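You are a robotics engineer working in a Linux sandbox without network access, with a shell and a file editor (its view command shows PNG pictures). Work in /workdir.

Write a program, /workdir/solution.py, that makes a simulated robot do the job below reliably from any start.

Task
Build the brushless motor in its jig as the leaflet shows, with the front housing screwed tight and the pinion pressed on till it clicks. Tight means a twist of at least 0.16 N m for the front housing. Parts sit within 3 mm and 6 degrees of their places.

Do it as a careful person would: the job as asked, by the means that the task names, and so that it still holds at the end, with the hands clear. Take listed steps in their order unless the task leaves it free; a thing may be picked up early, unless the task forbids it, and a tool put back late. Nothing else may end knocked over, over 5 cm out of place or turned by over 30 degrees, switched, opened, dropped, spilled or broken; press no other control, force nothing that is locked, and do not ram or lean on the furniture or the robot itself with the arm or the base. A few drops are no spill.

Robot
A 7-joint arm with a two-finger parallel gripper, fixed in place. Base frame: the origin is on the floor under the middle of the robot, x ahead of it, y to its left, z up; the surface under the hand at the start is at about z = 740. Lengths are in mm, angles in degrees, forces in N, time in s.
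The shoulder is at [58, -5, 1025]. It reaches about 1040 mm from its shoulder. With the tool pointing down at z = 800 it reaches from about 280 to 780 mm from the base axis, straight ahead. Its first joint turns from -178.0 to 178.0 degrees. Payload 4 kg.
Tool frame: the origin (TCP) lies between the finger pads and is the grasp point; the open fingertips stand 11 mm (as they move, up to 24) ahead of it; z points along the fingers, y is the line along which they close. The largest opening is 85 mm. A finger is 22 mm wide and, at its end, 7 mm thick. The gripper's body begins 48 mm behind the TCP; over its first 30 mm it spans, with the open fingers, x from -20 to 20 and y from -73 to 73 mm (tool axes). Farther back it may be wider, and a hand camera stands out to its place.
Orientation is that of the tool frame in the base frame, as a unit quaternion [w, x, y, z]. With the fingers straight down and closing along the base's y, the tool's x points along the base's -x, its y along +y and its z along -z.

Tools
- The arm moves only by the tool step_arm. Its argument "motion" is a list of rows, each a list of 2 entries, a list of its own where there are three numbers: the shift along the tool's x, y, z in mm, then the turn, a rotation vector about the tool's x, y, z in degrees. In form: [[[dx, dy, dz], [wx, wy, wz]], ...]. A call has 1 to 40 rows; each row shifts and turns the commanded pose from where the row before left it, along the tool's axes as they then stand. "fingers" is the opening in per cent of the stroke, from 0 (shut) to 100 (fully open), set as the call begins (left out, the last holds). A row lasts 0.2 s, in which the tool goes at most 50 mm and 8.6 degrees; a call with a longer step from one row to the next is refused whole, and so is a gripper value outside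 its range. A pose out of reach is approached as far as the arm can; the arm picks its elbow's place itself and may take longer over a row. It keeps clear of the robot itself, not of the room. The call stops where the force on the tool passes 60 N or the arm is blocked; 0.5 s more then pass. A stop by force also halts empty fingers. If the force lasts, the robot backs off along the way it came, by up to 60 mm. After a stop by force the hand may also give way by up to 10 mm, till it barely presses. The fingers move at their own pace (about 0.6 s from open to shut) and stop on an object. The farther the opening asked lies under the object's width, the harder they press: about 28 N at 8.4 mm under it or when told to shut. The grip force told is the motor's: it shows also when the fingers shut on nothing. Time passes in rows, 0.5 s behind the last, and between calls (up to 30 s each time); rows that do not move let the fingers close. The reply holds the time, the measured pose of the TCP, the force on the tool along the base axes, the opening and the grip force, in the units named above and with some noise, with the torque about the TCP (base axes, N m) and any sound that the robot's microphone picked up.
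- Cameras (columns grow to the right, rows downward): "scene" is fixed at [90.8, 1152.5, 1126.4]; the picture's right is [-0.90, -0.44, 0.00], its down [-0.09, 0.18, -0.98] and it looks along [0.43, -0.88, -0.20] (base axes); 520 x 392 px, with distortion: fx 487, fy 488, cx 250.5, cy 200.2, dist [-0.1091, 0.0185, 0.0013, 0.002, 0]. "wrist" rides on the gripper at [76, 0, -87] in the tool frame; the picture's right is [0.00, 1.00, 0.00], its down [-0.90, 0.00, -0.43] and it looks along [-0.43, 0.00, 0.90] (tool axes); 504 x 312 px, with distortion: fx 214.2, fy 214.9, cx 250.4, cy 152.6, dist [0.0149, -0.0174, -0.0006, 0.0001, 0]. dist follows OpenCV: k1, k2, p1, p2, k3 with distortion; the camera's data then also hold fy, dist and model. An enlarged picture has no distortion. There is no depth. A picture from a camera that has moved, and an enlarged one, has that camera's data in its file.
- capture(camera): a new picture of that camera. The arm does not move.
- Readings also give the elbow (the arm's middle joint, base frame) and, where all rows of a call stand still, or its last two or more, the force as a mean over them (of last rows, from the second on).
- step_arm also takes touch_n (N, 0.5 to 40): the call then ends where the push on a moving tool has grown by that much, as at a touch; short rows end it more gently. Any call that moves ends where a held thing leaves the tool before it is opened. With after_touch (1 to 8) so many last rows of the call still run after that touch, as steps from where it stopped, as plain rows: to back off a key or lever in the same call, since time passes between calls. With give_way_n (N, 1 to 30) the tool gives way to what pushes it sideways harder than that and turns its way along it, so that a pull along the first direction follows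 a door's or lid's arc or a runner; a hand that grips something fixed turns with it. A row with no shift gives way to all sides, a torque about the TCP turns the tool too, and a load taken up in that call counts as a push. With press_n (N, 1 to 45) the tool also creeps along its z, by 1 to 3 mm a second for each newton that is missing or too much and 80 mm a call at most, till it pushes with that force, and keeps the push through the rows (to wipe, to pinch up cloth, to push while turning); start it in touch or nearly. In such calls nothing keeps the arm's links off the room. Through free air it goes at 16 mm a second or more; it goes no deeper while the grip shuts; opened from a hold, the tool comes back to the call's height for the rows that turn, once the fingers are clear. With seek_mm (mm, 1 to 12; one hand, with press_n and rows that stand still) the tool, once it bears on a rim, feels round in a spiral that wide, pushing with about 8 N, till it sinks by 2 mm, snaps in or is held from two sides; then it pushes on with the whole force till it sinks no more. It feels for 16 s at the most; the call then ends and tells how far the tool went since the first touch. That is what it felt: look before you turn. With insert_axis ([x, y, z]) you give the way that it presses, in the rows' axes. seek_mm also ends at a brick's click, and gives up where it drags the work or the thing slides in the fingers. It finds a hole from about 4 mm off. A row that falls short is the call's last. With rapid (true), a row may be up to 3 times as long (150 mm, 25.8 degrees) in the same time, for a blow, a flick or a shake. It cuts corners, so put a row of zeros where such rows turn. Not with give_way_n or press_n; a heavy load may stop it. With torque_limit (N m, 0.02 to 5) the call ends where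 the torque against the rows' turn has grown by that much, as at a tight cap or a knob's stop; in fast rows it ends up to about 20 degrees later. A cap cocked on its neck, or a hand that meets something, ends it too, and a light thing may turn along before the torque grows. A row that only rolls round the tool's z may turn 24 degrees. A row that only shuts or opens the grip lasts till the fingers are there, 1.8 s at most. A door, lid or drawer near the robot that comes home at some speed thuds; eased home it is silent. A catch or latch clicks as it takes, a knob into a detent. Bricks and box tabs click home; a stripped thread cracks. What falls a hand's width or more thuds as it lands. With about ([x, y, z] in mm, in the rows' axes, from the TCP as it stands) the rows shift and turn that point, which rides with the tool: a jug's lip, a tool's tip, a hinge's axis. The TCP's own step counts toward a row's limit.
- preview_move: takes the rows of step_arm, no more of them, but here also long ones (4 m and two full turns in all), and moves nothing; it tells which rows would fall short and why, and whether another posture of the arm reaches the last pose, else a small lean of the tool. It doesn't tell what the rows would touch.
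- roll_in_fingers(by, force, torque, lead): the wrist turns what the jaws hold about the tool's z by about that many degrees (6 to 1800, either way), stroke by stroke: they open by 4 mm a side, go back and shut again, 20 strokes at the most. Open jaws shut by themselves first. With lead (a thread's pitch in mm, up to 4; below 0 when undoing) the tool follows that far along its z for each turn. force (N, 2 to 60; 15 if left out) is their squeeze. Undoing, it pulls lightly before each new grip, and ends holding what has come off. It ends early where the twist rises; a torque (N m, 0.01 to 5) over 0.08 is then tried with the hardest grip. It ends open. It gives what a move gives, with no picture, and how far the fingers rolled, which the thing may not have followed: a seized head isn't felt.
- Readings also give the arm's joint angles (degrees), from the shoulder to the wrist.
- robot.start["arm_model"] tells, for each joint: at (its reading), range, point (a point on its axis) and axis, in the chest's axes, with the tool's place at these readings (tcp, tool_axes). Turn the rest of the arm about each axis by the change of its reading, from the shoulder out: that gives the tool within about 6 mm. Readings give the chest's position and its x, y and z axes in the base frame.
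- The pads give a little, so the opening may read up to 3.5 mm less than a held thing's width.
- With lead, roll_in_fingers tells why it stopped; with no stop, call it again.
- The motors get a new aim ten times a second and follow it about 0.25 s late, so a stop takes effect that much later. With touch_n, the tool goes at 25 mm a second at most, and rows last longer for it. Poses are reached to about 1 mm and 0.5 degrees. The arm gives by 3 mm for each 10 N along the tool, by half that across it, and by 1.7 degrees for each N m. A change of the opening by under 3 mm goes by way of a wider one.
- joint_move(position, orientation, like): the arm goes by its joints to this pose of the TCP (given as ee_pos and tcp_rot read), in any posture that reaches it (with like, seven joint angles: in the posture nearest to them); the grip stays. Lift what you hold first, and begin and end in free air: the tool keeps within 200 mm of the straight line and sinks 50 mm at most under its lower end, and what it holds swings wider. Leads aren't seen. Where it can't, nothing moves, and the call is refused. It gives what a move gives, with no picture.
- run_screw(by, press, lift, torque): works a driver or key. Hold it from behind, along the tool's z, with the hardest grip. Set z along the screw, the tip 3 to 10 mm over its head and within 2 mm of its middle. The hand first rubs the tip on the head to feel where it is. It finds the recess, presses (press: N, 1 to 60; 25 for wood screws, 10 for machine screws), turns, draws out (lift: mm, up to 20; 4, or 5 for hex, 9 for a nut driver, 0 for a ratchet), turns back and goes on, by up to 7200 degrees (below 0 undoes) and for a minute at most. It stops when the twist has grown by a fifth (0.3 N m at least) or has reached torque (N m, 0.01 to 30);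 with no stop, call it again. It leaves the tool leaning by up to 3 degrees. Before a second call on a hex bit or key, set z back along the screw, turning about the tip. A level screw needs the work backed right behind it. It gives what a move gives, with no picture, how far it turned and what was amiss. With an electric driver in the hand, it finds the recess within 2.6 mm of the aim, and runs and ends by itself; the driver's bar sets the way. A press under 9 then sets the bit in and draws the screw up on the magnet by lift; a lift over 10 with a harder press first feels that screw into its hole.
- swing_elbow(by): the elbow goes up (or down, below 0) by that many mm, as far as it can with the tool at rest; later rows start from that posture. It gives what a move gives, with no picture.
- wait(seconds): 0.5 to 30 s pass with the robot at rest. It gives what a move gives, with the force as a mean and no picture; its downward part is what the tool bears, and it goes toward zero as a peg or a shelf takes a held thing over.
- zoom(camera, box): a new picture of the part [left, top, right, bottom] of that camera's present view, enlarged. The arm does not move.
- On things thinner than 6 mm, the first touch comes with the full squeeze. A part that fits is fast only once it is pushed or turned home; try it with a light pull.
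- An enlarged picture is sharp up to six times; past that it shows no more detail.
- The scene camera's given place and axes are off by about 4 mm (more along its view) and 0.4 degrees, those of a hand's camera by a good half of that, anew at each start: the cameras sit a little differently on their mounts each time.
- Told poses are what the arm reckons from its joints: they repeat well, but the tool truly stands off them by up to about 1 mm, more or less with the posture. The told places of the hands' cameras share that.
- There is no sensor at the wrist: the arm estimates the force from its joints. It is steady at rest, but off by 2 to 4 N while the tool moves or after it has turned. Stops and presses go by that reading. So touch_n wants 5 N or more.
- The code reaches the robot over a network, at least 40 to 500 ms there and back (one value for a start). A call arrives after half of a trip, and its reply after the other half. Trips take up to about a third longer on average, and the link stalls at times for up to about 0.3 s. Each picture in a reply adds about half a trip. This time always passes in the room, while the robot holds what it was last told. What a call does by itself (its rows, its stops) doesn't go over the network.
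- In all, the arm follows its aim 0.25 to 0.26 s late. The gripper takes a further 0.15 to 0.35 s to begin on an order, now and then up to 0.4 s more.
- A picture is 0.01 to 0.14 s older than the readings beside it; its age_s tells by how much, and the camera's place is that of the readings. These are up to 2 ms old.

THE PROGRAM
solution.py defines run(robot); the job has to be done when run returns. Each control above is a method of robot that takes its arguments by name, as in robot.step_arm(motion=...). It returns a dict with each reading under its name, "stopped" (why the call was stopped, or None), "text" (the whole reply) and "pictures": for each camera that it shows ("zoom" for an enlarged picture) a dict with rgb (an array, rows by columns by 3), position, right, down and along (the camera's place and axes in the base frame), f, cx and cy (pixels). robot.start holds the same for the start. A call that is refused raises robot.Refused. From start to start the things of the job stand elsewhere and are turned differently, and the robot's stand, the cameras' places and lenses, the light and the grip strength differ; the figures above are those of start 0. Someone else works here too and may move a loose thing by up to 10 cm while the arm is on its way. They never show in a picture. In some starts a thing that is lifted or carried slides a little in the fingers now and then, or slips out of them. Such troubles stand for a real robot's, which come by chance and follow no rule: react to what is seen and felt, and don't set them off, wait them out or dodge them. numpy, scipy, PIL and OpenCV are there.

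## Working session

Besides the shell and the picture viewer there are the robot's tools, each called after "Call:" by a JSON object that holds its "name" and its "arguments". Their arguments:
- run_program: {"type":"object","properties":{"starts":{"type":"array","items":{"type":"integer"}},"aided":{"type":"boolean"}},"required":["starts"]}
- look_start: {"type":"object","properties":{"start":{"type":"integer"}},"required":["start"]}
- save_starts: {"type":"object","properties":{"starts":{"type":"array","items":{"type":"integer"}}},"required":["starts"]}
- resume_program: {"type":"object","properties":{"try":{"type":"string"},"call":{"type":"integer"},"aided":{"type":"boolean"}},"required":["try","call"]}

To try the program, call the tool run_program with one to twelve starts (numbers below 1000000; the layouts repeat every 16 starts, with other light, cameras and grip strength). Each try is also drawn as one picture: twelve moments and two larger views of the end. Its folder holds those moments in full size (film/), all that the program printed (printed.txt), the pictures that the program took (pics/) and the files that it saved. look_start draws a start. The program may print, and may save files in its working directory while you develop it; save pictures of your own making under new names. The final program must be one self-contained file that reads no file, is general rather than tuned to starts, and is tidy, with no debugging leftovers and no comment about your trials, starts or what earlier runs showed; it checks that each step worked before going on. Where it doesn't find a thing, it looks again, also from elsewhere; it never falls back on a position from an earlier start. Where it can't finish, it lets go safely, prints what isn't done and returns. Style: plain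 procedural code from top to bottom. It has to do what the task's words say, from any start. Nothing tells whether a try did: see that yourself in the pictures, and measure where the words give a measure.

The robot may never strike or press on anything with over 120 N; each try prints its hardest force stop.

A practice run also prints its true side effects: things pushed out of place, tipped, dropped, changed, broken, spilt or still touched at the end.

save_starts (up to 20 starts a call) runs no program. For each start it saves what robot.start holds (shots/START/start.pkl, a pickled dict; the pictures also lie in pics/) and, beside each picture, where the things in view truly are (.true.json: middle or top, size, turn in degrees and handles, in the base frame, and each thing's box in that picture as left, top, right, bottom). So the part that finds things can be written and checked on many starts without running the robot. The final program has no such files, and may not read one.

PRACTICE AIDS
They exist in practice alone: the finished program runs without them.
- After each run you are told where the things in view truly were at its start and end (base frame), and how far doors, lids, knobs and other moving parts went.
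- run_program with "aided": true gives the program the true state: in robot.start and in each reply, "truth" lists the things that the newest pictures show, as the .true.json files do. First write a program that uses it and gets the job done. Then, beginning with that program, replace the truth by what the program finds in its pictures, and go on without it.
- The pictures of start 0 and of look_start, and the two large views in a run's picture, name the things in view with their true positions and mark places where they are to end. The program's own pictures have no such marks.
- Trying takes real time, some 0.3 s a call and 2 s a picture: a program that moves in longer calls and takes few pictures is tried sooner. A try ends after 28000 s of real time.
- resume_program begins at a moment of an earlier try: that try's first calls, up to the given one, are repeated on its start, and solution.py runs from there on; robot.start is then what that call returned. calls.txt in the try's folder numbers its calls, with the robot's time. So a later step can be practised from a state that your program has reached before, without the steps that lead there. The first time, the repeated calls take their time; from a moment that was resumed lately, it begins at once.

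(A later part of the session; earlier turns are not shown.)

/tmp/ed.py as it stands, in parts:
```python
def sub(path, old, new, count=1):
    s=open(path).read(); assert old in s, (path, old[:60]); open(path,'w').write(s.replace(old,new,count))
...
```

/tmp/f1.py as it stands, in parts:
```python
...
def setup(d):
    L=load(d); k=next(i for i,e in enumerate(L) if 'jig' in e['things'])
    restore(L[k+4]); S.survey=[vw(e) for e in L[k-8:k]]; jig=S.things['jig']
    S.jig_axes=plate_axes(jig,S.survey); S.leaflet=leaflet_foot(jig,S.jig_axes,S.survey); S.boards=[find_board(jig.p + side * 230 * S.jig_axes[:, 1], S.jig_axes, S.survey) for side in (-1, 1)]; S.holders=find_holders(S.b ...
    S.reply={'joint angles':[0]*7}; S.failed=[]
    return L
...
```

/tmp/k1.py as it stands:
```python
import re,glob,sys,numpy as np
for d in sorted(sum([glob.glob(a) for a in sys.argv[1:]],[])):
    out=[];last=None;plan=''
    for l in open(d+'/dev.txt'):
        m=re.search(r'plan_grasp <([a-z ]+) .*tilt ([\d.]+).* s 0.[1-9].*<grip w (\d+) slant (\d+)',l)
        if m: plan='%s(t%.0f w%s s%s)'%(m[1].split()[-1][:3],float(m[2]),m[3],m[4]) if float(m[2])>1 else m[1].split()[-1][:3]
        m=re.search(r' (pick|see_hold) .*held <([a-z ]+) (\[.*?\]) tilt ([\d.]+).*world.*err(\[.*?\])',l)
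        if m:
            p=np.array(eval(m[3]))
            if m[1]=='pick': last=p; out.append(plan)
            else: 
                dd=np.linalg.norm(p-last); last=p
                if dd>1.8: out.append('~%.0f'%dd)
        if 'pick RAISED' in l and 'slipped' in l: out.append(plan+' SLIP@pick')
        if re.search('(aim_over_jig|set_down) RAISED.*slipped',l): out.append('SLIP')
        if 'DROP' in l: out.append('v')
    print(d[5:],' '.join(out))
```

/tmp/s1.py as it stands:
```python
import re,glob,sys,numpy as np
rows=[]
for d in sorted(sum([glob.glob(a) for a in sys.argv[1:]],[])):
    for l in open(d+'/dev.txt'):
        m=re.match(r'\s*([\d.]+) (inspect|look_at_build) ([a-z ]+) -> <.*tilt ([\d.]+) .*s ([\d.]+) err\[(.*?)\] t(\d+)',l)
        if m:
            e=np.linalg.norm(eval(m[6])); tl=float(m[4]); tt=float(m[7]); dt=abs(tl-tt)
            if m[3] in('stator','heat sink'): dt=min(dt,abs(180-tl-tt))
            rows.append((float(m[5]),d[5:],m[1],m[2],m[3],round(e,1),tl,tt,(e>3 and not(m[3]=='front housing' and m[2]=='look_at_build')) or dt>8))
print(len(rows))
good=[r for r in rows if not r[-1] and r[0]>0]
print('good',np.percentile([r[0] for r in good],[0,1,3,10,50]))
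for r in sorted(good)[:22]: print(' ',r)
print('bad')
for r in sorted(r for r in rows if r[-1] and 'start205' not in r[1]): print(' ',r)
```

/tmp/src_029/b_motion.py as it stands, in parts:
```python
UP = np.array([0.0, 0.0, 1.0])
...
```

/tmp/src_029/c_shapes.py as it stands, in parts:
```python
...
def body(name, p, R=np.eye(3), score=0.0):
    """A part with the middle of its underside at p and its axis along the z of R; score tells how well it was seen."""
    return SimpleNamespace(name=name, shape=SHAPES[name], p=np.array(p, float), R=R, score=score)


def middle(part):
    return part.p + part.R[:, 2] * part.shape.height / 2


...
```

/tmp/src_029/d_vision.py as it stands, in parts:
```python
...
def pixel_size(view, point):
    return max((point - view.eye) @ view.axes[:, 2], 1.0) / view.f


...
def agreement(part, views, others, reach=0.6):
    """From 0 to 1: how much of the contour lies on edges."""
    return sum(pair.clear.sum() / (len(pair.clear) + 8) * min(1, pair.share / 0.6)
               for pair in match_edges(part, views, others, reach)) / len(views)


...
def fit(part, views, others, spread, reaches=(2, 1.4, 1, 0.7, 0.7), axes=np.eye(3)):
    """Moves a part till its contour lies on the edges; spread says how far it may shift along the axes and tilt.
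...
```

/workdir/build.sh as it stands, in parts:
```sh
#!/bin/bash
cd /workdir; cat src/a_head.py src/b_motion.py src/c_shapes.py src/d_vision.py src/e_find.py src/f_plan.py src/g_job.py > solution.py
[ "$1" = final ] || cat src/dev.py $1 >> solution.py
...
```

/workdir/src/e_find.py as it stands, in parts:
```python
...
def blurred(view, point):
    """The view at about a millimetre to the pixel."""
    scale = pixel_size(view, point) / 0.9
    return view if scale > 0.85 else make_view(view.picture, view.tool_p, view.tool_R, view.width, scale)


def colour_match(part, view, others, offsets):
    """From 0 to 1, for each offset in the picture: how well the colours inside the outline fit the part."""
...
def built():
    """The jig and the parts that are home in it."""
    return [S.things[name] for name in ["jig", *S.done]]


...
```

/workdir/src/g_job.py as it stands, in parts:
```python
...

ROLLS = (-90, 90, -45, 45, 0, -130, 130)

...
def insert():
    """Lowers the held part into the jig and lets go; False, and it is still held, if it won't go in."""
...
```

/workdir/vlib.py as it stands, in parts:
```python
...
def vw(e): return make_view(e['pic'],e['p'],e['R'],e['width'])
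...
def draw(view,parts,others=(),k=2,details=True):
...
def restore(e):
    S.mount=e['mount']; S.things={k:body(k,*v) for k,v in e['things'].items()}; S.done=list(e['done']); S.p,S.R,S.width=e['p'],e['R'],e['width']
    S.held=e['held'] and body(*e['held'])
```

```bash
cd /workdir && python - <<'EOF'
import sys; sys.path.insert(0,'/tmp')
from ed import *
G='src/g_job.py'
sub(G,'ROLLS = (-90, 90, -45, 45, 0, -130, 130)','ROLLS = (-90, 90, -45, 45, 0)')
EOF
./build.sh; python /tmp/k1.py 'runs/028*' 'runs/030*'; W=190 ./ev.sh runs/030_start30[1-9] runs/030_start31* | grep -v "insp <.* s 0.[6-9][0-9] \|plan <grip w [0-9]* slant 0 roll [-0-9]* open [0-9]* cost [12][0-9]>"
```

```text
1824 solution.py
028_start240 dis sta rot fan hou sin pin
028_start241 dis sta rot fan hou sin pin
028_start242 dis sta sta rot fan hou sin pin
028_start243 dis sta rot(t90 w19 s0) rot(t90 w5 s28) fan hou sin pin
028_start244 dis sta rot fan hou sin pin
028_start245 dis sta rot fan hou sin pin
028_start246 dis(t18 w16 s13) sta rot fan hou sin pin
028_start247 dis sta rot fan hou sin pin
028_start248 dis sta rot SLIP@pick rot(t90 w5 s36) ~2 fan hou sin pin
028_start249 dis sta rot fan hou sin pin
028_start250 dis(t18 w16 s11) sta rot fan hou(t90 w45 s36) hou sin pin
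028_start252 dis sta rot fan hou sin(t14 w58 s17) sin pin
030_start300 dis sta rot fan hou
030_start301 dis sta rot fan hou sin pin
030_start302 dis sta ~2 rot fan hou sin pin
030_start303 dis sta rot fan hou sin pin
030_start304 dis sta rot fan hou sin pin
030_start305 dis sta rot fan hou sin pin
030_start306 dis sta sta rot fan hou sin pin
030_start307 dis SLIP dis sta rot(t90 w19 s0) rot(t90 w5 s28) SLIP rot(t90 w19 s0) rot(t90 w5 s28) SLIP rot(t90 w19 s0) rot(t90 w19 s0) rot(t90 w5 s28) SLIP rot(t90 w5 s28) ~4 fan hou sin ~3 pin
030_start308 dis sta rot fan hou sin pin
030_start309 dis sta SLIP@pick sta rot fan hou sin pin SLIP pin(t62 w20 s8) pin ~2
030_start310 dis(t19 w16 s13) sta rot fan hou sin pin
030_start311 dis sta rot fan hou sin pin
== runs/030_start301
 352.4 lower_to 48 -> False  
 359.0 feel_for_hole  -> None  
 360.1 lower_to 48 -> False  
 361.7 lower_to 48 -> False  
 362.8 lower_to 48 -> False  
 584.8    plan <grip w 20 slant 5 roll 16 open 36 cost 7>  
== runs/030_start302
 574.7 push_home <pinion [694.0, 120.6, 853.4] tilt 0.3 b11 s 0.88 err[-1.0, 0.6, 1.4] t0 y6> -> None  
== runs/030_start303
== runs/030_start304
  97.2    plan <grip w 16 slant 5 roll 16 open 32 cost 11>  
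 262.4 lower_to 43 -> False  
 279.7 feel_for_hole  -> None  
 364.2 pick RAISED Again('the front housing is no longer where it was')
 379.5 insp None
== runs/030_start305
 476.4    plan <grip w 58 slant 5 roll 32 open 74 cost 6>  
== runs/030_start306
 156.1 insp <stator [708.7, 536.8, 761.7] tilt 0.0 b-35 s 0.45 err[0.7, 0.8, -0.3] t0 y18>
 271.6 look_at_build stator -> None  
 275.3 insp None
 275.3    plan <grip w 35 slant 30 roll -27 open 51 cost 55>  
 342.2 set_down  -> None  
 349.1 insp <stator [493.0, 496.9, 761.5] tilt 0.0 b-165 s 0.50 err[-0.0, 0.9, -0.5] t0 y-3>
 824.8 push_home <pinion [645.3, 169.7, 853.4] tilt 0.3 b-95 s 0.86 err[0.3, -0.3, 1.4] t0 y63> -> None  
== runs/030_start307
 104.1    #55 joint_move  [621.4, 254.4, 852.2] F [2.2, 1.1, 0.8] Mz -0.01 w 0.0 27.7 q [23, 51, -2, 63, 1, 66, 90] stopped: the held thing left the tool; the commanded pose is now the measu
 107.7 aim_over_jig RAISED Again('the sensor disc slipped out of the fingers')
 118.6 insp None
 249.5    plan <grip w 19 slant 0 roll 28 open 35 cost 237>  
 270.3    plan <grip w 5 slant 28 roll 142 open 21 cost 43>  
 284.6 set_down  -> None  
 302.5    plan <grip w 5 slant 28 roll 142 open 21 cost 44>  
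 336.2    #206 joint_move  [520.8, -40.6, 922.2] F [0.5, -0.8, 0.7] Mz 0.11 w 0.0 24.4 q [13, 26, 0, 106, 37, 51, 45] heard: thud stopped: the held thing left the tool; the commanded pose is
 341.6 aim_over_jig RAISED Again('the rotor slipped out of the fingers')
 349.6 insp None
 387.9 insp <rotor [512.6, -76.6, 750.2] tilt 90.0 b-96 s 0.54 err[-1.4, 0.4, 0.2] t89 y175>
 387.9    plan <grip w 19 slant 0 roll 91 open 35 cost 240>  
 410.7    plan <grip w 5 slant 28 roll 142 open 21 cost 42>  
 422.0 set_down  -> None  
 435.2    plan <grip w 5 slant 28 roll 142 open 21 cost 44>  
 460.1    #278 joint_move  [506.3, -27.2, 922.2] F [-0.6, -0.4, -1.5] Mz -0.02 w 0.0 24.7 q [-10, 26, 1, 99, -13, 56, 108] heard: thud
 461.9    #279 joint_move  [506.0, -27.4, 922.0] F [-0.6, -0.7, -1.5] Mz -0.03 w 0.0 25.0 q [-10, 26, 1, 99, -13, 56, 108] stopped: the held thing left the tool; the commanded pose is now th
 465.7 aim_over_jig RAISED Again('the rotor slipped out of the fingers')
 472.1 insp None
 509.7 insp <rotor [497.9, -77.7, 750.2] tilt 90.0 b-92 s 0.56 err[-1.1, 0.3, 0.2] t89 y-8>
 509.7    plan <grip w 19 slant 0 roll 96 open 35 cost 236>  
 532.5    plan <grip w 5 slant 28 roll 141 open 21 cost 42>  
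 543.8 set_down  -> None  
 561.2 insp <rotor [484.5, -22.7, 749.4] tilt 90.0 b-93 s 0.55 err[-0.5, 0.3, 0.4] t91 y0>
 561.2    plan <grip w 5 slant 28 roll 142 open 21 cost 44>  
 575.0 pick RAISED Again('the rotor is no longer where it was')
 586.1 insp None
 620.9    plan <grip w 19 slant 0 roll 35 open 35 cost 241>  
 640.0    plan <grip w 5 slant 28 roll 141 open 21 cost 163>  
 640.0    plan <grip w 5 slant 28 roll 142 open 21 cost 43>  
 655.1 set_down  -> None  
 672.5    plan <grip w 5 slant 28 roll 142 open 21 cost 44>  
 702.6    #414 joint_move  [528.4, 18.0, 922.6] F [-0.5, 0.4, -2.0] Mz 0.15 w 0.0 24.8 q [6, 27, -1, 95, 10, 56, 81] heard: thud stopped: the held thing left the tool; the commanded pose is 
 707.7 aim_over_jig RAISED Again('the rotor slipped out of the fingers')
 713.5 insp None
 760.9 insp <rotor [467.9, 35.8, 749.7] tilt 90.0 b122 s 0.58 err[-1.1, -0.2, -0.3] t90 y-148>
 760.9    plan <grip w 5 slant 28 roll -148 open 21 cost 46>  
== runs/030_start308
 145.5    plan <grip w 35 slant 15 roll 19 open 51 cost 12>  
== runs/030_start309
 182.6    #111 step_arm {} [622.1, 167.9, 817.3] F [-0.1, -0.6, 2.8] Mz 0.11 w 0.0 17.8 q [16, 50, -1, 73, 1, 57, 89] stopped in row 2: the held thing left the tool; the commanded pose is no
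 185.5 pick RAISED Again('the stator slipped out of the fingers')
 252.4    plan <grip w 5 slant 5 roll 16 open 21 cost 5>  
 662.2    #379 joint_move  [597.8, -212.9, 847.2] F [0.9, -1.1, 0.4] Mz -0.02 w 0.0 17.6 q [-22, 47, 0, 73, 0, 60, 48] stopped: the held thing left the tool; the commanded pose is now the me
 667.7 aim_over_jig RAISED Again('the pinion slipped out of the fingers')
 678.9 insp None
 725.9    plan <grip w 20 slant 8 roll 120 open 36 cost 52>  
 768.4 set_down  -> None  
== runs/030_start310
 106.4    plan <grip w 16 slant 13 roll 29 open 32 cost 16>  
 651.8 push_home <pinion [594.6, 120.7, 853.5] tilt 0.3 b-155 s 0.86 err[-0.4, -0.3, 1.5] t0 y103> -> None  
== runs/030_start311
 504.3 pick RAISED Again('the pinion is no longer where it was')
 515.8 insp None
 587.5 push_home <pinion [594.7, 69.8, 853.5] tilt 0.3 b-94 s 0.82 err[-0.3, -0.2, 1.5] t0 y-77> -> None  
```

```bash
cd /workdir && awk '$1>150 && $1<400' runs/030_start306/dev.txt | sed -e 's/q \[[^]]*\]//' | cut -c1-250; echo; awk '$1>140 && $1<330' runs/028_start242/dev.txt | sed -e 's/q \[[^]]*\]//' | grep -v "zoom" | cut -c1-250 | head -40
```

```text
 153.3    #86 zoom 21
 156.1    #88 zoom 22
 156.1 inspect stator -> <stator [708.7, 536.8, 761.7] tilt 0.0 b-35 s 0.45 err[0.7, 0.8, -0.3] t0 y18> (10.6s) 
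 177.5    #91 zoom 23
 177.5 candidates stator -> []  
 181.2    #93 zoom 24
 186.6    #96 zoom 25
 186.6 candidates stator -> [<stator [706.7, 534.3, 766.2] tilt 0.4 b-175 s 0.46 err[-1.3, -1.7, 4.2] t0 y18>] (2.1s) 
 201.0    #105 zoom 26
 205.1    #108 zoom 27
 208.5    #111 zoom 28
 212.0    #114 zoom 29
 215.5    #117 zoom 30
 219.8    #120 zoom 31
 224.0    #123 zoom 32
 227.5    #126 zoom 33
 231.0    #129 zoom 34
 231.0 candidates stator -> [<stator [706.3, 533.6, 765.0] tilt 175.6 b-97 s 0.54 err[-1.7, -2.4, 3.0] t0 y18>] (7.7s) 
 236.6    #132 zoom 35
 240.3    #135 zoom 36
 244.0    #138 zoom 37
 247.7    #141 zoom 38
 251.5    #144 zoom 39
 255.2    #147 zoom 40
 258.9    #150 zoom 41
 258.9 candidates stator -> [] (5.5s) 
 269.4    #157 zoom 42
 271.6    #159 zoom 43
 271.6 look_at_build stator -> None  
 273.1    #161 zoom 44
 275.3    #163 zoom 45
 275.3 inspect stator -> None (30.4s) 
 275.3 inspect_on_jig stator -> None (30.9s) 
 275.3 locate stator -> <stator [708.7, 536.8, 761.7] tilt 0.0 b-35 s 0.45 err[0.7, 0.8, -0.3] t0 y18> (58.1s) 
 275.3 plan_grasp <stator [708.7, 536.8, 761.7] tilt 0.0 b-35 s 0.45 err[0.7, 0.8, -0.3] t0 y18> -> <grip w 35 slant 30 roll -27 open 51 cost 55>  
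 275.3    #164 step_arm {'fingers': 60.0} [560.5, 155.5, 876.7] F [1.4, -1.0, 2.7] Mz 0.12 w 51.6 0.0 
 313.2    #168 zoom 46
 313.2 find_again <stator [708.7, 536.8, 761.7] tilt 0.0 b-35 s 0.45 err[0.7, 0.8, -0.3] t0 y18> -> <stator [707.5, 535.7, 761.7] tilt 0.0 b-157 s 0.66 err[-0.5, -0.3, -0.3] t0 y18>  
 314.4    #170 step_arm {'touch_n': 7} [700.3, 532.5, 789.0] F [1.3, -1.0, 2.1] Mz 0.26 w 51.6 0.1 
 317.8    #171 zoom 47
 317.8 find_again <stator [707.5, 535.7, 761.7] tilt 0.0 b-157 s 0.66 err[-0.5, -0.3, -0.3] t0 y18> -> <stator [707.3, 535.8, 761.7] tilt 0.1 b-152 s 0.76 err[-0.7, -0.2, -0.3] t0 y18>  
 319.9    #174 step_arm {'fingers': 0.0} [701.1, 533.0, 789.0] F [-1.2, -0.5, 0.5] Mz 0.11 w 34.8 43.7 
 322.2    #175 step_arm {'touch_n': 8} [701.4, 532.6, 811.5] F [3.1, 0.3, -0.5] Mz -0.15 w 34.8 44.2 
 324.1 pick  -> None  held <stator [-7.7, 0.0, 27.1] tilt 150.2 b-0 s 0.00> world <stator [707.6, 535.4, 784.2] tilt 0.2 b138 s 0.00 err[-0.4, 0.4, 0.2] t0 y18>
 324.1 aim_over_jig  -> None  
 324.1 insert  -> False  
 331.7    #180 step_arm {'touch_n': 8} [485.3, 494.4, 809.1] F [1.1, -1.4, -0.2] Mz 0.24 w 34.8 43.3 
 333.4    #181 step_arm {'touch_n': 6} [486.5, 495.1, 788.8] F [-1.3, -1.1, 0.4] Mz 0.04 w 34.8 43.5 
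 338.1    #183 step_arm {'fingers': 55.05882352941176} [486.6, 495.0, 788.8] F [0.2, -0.3, -1.6] Mz -0.04 w 47.2 0.0 
 342.2 set_down  -> None  
 346.7    #187 zoom 48
 349.1    #189 zoom 49
 349.1 inspect stator -> <stator [493.0, 496.9, 761.5] tilt 0.0 b-165 s 0.50 err[-0.0, 0.9, -0.5] t0 y-3> (11.5s) 
 349.1 locate stator -> <stator [493.0, 496.9, 761.5] tilt 0.0 b-165 s 0.50 err[-0.0, 0.9, -0.5] t0 y-3> (11.5s) 
 349.1 plan_grasp <stator [493.0, 496.9, 761.5] tilt 0.0 b-165 s 0.50 err[-0.0, 0.9, -0.5] t0 y-3> -> <grip w 35 slant 0 roll -90 open 51 cost 0>  
 349.1    #190 step_arm {'fingers': 60.0} [429.6, 438.4, 870.1] F [-0.1, 1.7, -2.2] Mz -0.16 w 51.2 0.0 
 365.1    #192 zoom 50
 365.1 find_again <stator [493.0, 496.9, 761.5] tilt 0.0 b-165 s 0.50 err[-0.0, 0.9, -0.5] t0 y-3> -> <stator [492.9, 496.8, 761.5] tilt 0.0 b148 s 0.69 err[-0.1, 0.8, -0.5] t0 y-3>  
 366.6    #194 step_arm {'touch_n': 7} [493.1, 496.5, 786.8] F [0.0, -1.1, 0.6] Mz 0.13 w 51.2 0.1 
 369.6    #195 zoom 51
 369.6 find_again <stator [492.9, 496.8, 761.5] tilt 0.0 b148 s 0.69 err[-0.1, 0.8, -0.5] t0 y-3> -> <stator [492.4, 496.5, 761.6] tilt 0.1 b145 s 0.69 err[-0.6, 0.5, -0.4] t0 y-3>  
 373.4    #200 step_arm {'fingers': 0.0} [492.1, 496.6, 787.6] F [-0.6, 0.3, 1.1] Mz 0.03 w 34.4 43.9 
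 375.3    #201 step_arm {'touch_n': 8} [493.0, 496.9, 809.7] F [1.3, -1.4, -5.6] Mz -0.25 w 34.4 44.5 
 377.2 pick  -> None  held <stator [0.3, 0.0, 26.0] tilt 179.8 b180 s 0.00> world <stator [493.3, 496.8, 783.7] tilt 0.2 b-162 s 0.00 err[-0.7, 0.8, -0.3] t0 y-3>
 383.2    #207 zoom 52
 383.2 see_hold <> -> True  held <stator [0.1, -0.1, 25.9] tilt 179.7 b-176 s 0.00> world <stator [632.8, 214.4, 826.7] tilt 0.2 b106 s 0.00 err[-0.2, 1.4, -0.3] t0 y-36>
 383.2 find_again <jig [645.0, 170.7, 765.2] tilt 0.0 b0 s 0.00 err[0.0, 0.7, 0.2] t0 y-90> -> <jig [645.2, 170.5, 765.2] tilt 0.0 b98 s 0.57 err[0.2, 0.5, 0.2] t0 y-90>  
 383.2 aim_over_jig  -> [645.2, 170.5, 740.2]  
 390.0    #214 step_arm {'touch_n': 7} [644.8, 170.6, 831.4] F [1.1, 1.7, -0.4] Mz 0.29 w 34.4 44.2 
 392.1 lower_to 43 -> True  
 392.1    #215 step_arm {'touch_n': 7} [644.9, 170.8, 825.7] F [-0.2, 0.5, 0.7] Mz -0.05 w 34.4 43.4 
 393.6 lower_to 37 -> True  
 393.6    #216 step_arm {'fingers': 54.588235294117645} [644.9, 170.8, 825.6] F [-0.1, 0.2, -1.2] Mz -0.1 w 46.8 0.1 
 396.7 insert  -> True  
 397.8    #219 zoom 53

 146.6 find_again <stator [707.6, 536.6, 761.5] tilt 0.0 b-46 s 0.62 err[0.6, 0.6, -0.5] t0 y18> -> <stator [709.7, 537.0, 761.6] tilt 0.0 b89 s 0.60 err[2.7, 1.0, -0.4] t0 y18>  
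 150.8    #88 step_arm {'touch_n': 7} [702.7, 536.4, 788.5] F [0.9, 3.3, -1.2] Mz -0.31 w 51.6 0.1 
 154.0 find_again <stator [709.7, 537.0, 761.6] tilt 0.0 b89 s 0.60 err[2.7, 1.0, -0.4] t0 y18> -> <stator [707.0, 536.1, 761.5] tilt 0.1 b34 s 0.71 err[-0.0, 0.1, -0.5] t0 y18>  
 155.1    #91 step_arm {'fingers': 0.0} [700.0, 535.1, 789.0] F [1.6, 2.5, -2.0] Mz -0.26 w 34.5 39.3 
 157.1    #92 step_arm {'touch_n': 8} [699.8, 535.1, 811.1] F [-0.4, -2.4, -1.4] Mz 0.13 w 34.5 39.2 
 158.9 pick  -> None  held <stator [7.6, 0.0, 27.3] tilt 150.0 b-180 s 0.00> world <stator [706.9, 536.3, 783.7] tilt 0.3 b-168 s 0.00 err[-0.1, 0.3, -0.3] t0 y18>
 158.9 aim_over_jig  -> None  
 158.9 insert  -> False  
 165.3    #97 step_arm {'touch_n': 8} [467.1, 499.9, 808.6] F [1.2, 1.6, 0.3] Mz -0.14 w 34.5 39.9 
 166.9    #98 step_arm {'touch_n': 6} [468.3, 500.0, 789.0] F [-1.8, -1.6, -1.0] Mz 0.21 w 34.5 39.8  stopped in row 16: the force on the tool changed by as much as was asked; the commanded pose now lies on the row's line, as far along as the tool go
 171.7    #100 step_arm {'fingers': 54.70588235294118} [467.9, 499.6, 790.1] F [-0.8, -0.5, -0.8] Mz -0.04 w 46.8 0.1 
 174.9 set_down  -> None  
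 181.4 inspect stator -> <stator [475.4, 500.8, 761.5] tilt 0.0 b-51 s 0.59 err[-0.6, -0.2, -0.5] t0 y14> (5.8s) 
 181.4 locate stator -> <stator [475.4, 500.8, 761.5] tilt 0.0 b-51 s 0.59 err[-0.6, -0.2, -0.5] t0 y14> (5.8s) 
 181.4 plan_grasp <stator [475.4, 500.8, 761.5] tilt 0.0 b-51 s 0.59 err[-0.6, -0.2, -0.5] t0 y14> -> <grip w 35 slant 0 roll 90 open 51 cost 0>  
 181.4    #107 step_arm {'fingers': 60.0} [428.3, 427.9, 870.0] F [-0.9, -0.6, -3.0] Mz -0.21 w 50.8 0.1 
 191.2 find_again <stator [475.4, 500.8, 761.5] tilt 0.0 b-51 s 0.59 err[-0.6, -0.2, -0.5] t0 y14> -> <stator [475.5, 500.4, 761.5] tilt 0.1 b-102 s 0.66 err[-0.5, -0.6, -0.5] t0 y14>  
 192.3    #111 step_arm {'touch_n': 7} [475.2, 500.4, 786.7] F [0.0, 0.0, 1.6] Mz 0.06 w 50.8 0.0 
 195.3 find_again <stator [475.5, 500.4, 761.5] tilt 0.1 b-102 s 0.66 err[-0.5, -0.6, -0.5] t0 y14> -> <stator [475.6, 500.4, 761.5] tilt 0.1 b-75 s 0.68 err[-0.4, -0.6, -0.5] t0 y14>  
 199.4    #118 step_arm {'fingers': 0.0} [475.3, 500.4, 787.0] F [-0.7, 0.6, 2.0] Mz -0.03 w 34.8 40.2 
 201.2    #119 step_arm {'touch_n': 8} [476.1, 500.4, 810.3] F [-0.1, -0.2, -4.0] Mz -0.06 w 34.8 39.8 
 203.0 pick  -> None  held <stator [-0.2, 0.0, 25.5] tilt 179.9 b-180 s 0.00> world <stator [476.3, 500.2, 784.8] tilt 0.1 b24 s 0.00 err[0.3, -0.8, -0.2] t0 y14>
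 209.3 see_hold <> -> True  held <stator [-0.1, 0.1, 25.6] tilt 179.8 b170 s 0.00> world <stator [657.0, 126.8, 826.1] tilt 0.1 b-89 s 0.00 err[0.0, -0.2, -0.9] t0 y-20>
 209.3 find_again <jig [644.6, 170.4, 764.8] tilt 0.0 b0 s 0.00 err[-0.4, 0.4, -0.2] t0 y-90> -> <jig [644.1, 170.7, 764.8] tilt 0.0 b-32 s 0.64 err[-0.9, 0.7, -0.2] t0 y-90>  
 209.3 aim_over_jig  -> [644.1, 170.7, 739.7]  
 215.8    #132 step_arm {'touch_n': 7} [644.4, 170.3, 830.2] F [-0.1, -0.5, 0.6] Mz 0.18 w 34.8 40.1 
 217.8 lower_to 43 -> True  
 217.8    #133 step_arm {'touch_n': 7} [644.6, 170.7, 825.1] F [-0.2, 0.5, -3.7] Mz -0.03 w 34.8 39.8 
 219.0 lower_to 37 -> True  
 219.0    #134 step_arm {'fingers': 55.05882352941176} [644.6, 170.7, 825.1] F [0.0, 0.4, -2.9] Mz 0.0 w 47.2 0.0 
 221.9 insert  -> True  
 225.1 look_at_build stator -> <stator [644.8, 170.7, 799.2] tilt 0.6 b-38 s 0.74 err[-0.2, -0.3, -0.8] t0 y-20>  
 230.2 inspect rotor -> <rotor [503.6, -22.3, 776.2] tilt 0.0 b123 s 0.68 err[-0.4, 0.7, -0.8] t0 y-143> (2.5s) 
 230.2 locate rotor -> <rotor [503.6, -22.3, 776.2] tilt 0.0 b123 s 0.68 err[-0.4, 0.7, -0.8] t0 y-143> (2.5s) 
 230.2 plan_grasp <rotor [503.6, -22.3, 776.2] tilt 0.0 b123 s 0.68 err[-0.4, 0.7, -0.8] t0 y-143> -> <grip w 5 slant 0 roll 90 open 21 cost 0> (2.0s) 
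 230.2    #145 step_arm {'fingers': 24.705882352941178} [422.6, -27.9, 873.5] F [1.3, -0.2, -2.2] Mz -0.19 w 21.2 0.1 
 237.4 find_again <rotor [503.6, -22.3, 776.2] tilt 0.0 b123 s 0.68 err[-0.4, 0.7, -0.8] t0 y-143> -> <rotor [504.1, -22.4, 776.2] tilt 0.0 b-126 s 0.76 err[0.1, 0.6, -0.8] t0 y-143>  
 241.6    #153 step_arm {'touch_n': 7} [504.3, -22.7, 813.3] F [-1.5, 0.7, 1.2] Mz 0.08 w 21.2 0.1 
 244.8 find_again <rotor [504.1, -22.4, 776.2] tilt 0.0 b-126 s 0.76 err[0.1, 0.6, -0.8] t0 y-143> -> <rotor [503.5, -22.6, 776.2] tilt 0.0 b-133 s 0.75 err[-0.5, 0.4, -0.8] t0 y-143>  
 246.6    #157 step_arm {'fingers': 0.0} [503.3, -22.5, 813.0] F [-1.0, 0.3, 0.4] Mz 0.01 w 4.8 37.3 
```

```bash
cd /workdir && rm -f pics/a.png && cat > /tmp/g4.py <<'EOF'
exec(open('/tmp/f1.py').read().split("if __name__")[0])
L=setup('runs/030_start306'); ims=[]
for k,c in ((21,[708.7, 536.8, 761.7]),(48,[493.0, 496.9, 761.5])):
    restore(L[k]); views=[vw(L[k]),vw(L[k+1])]
    p=fit(body('stator',np.array(c)-22*UP),views,built(),(2,2,2,.01,.01))
    print(p.score,[agreement(p,[v],built()) for v in views],[colour_match(p,blurred(v,middle(p)),built(),np.zeros((1,2)))[0] for v in views],[round(pixel_size(v,middle(p)),2) for v in views])
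    ims+=[cv2.resize(draw(v,[fit(p,[v],built(),(1,1,.1,.01,.01))]),(756,468)) for v in views]
cv2.imwrite('pics/a.png',np.vstack([np.hstack(ims[:2]),np.hstack(ims[2:])]))
EOF
OMP_NUM_THREADS=1 python /tmp/g4.py; python /tmp/s1.py 'runs/028*' 'runs/030*' 2>&1 | tail -20
```

```text
0.44485979956163346 [np.float64(0.3316423538951279), np.float64(0.5559922826471975)] [np.float64(0.16812142710100353), np.float64(0.8270269548573957)] [np.float64(0.31), np.float64(0.31)]
0.5029709952149786 [np.float64(0.39997871937819696), np.float64(0.4109905702565584)] [np.float64(0.9057634280527561), np.float64(0.7582405178063452)] [np.float64(0.31), np.float64(0.31)]
  (0.55, '030_start307', '561.2', 'inspect', 'rotor', np.float64(0.7), 90.0, 91.0, False)
  (0.56, '028_start248', '136.5', 'look_at_build', 'sensor disc', np.float64(1.0), 0.5, 0.0, False)
  (0.56, '030_start307', '509.7', 'inspect', 'rotor', np.float64(1.2), 90.0, 89.0, False)
  (0.56, '030_start310', '153.9', 'look_at_build', 'sensor disc', np.float64(0.6), 1.8, 0.0, False)
  (0.58, '030_start306', '149.7', 'look_at_build', 'sensor disc', np.float64(0.6), 1.2, 0.0, False)
  (0.58, '030_start307', '760.9', 'inspect', 'rotor', np.float64(1.2), 90.0, 90.0, False)
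  (0.59, '028_start242', '181.4', 'inspect', 'stator', np.float64(0.8), 0.0, 0.0, False)
  (0.59, '028_start243', '203.7', 'inspect', 'rotor', np.float64(0.7), 90.0, 90.0, False)
  (0.59, '028_start243', '260.2', 'inspect', 'rotor', np.float64(0.9), 90.0, 90.0, False)
  (0.59, '030_start304', '153.5', 'look_at_build', 'sensor disc', np.float64(0.6), 0.6, 0.0, False)
  (0.6, '028_start243', '132.3', 'look_at_build', 'sensor disc', np.float64(0.7), 0.9, 0.0, False)
  (0.6, '028_start247', '148.4', 'inspect', 'stator', np.float64(1.0), 0.0, 0.0, False)
  (0.6, '028_start248', '429.9', 'look_at_build', 'cooling fan', np.float64(1.1), 1.5, 0.0, False)
  (0.6, '030_start307', '249.5', 'inspect', 'rotor', np.float64(1.6), 90.0, 90.0, False)
  (0.6, '030_start307', '620.9', 'inspect', 'rotor', np.float64(0.9), 90.0, 90.0, False)
  (0.6, '030_start307', '672.5', 'inspect', 'rotor', np.float64(1.1), 90.0, 90.0, False)
  (0.61, '028_start245', '205.7', 'inspect', 'rotor', np.float64(0.5), 0.0, 0.0, False)
  (0.61, '030_start303', '233.7', 'inspect', 'rotor', np.float64(0.5), 0.0, 0.0, False)
  (0.61, '030_start307', '182.9', 'look_at_build', 'sensor disc', np.float64(1.6), 0.3, 0.0, False)
bad
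```

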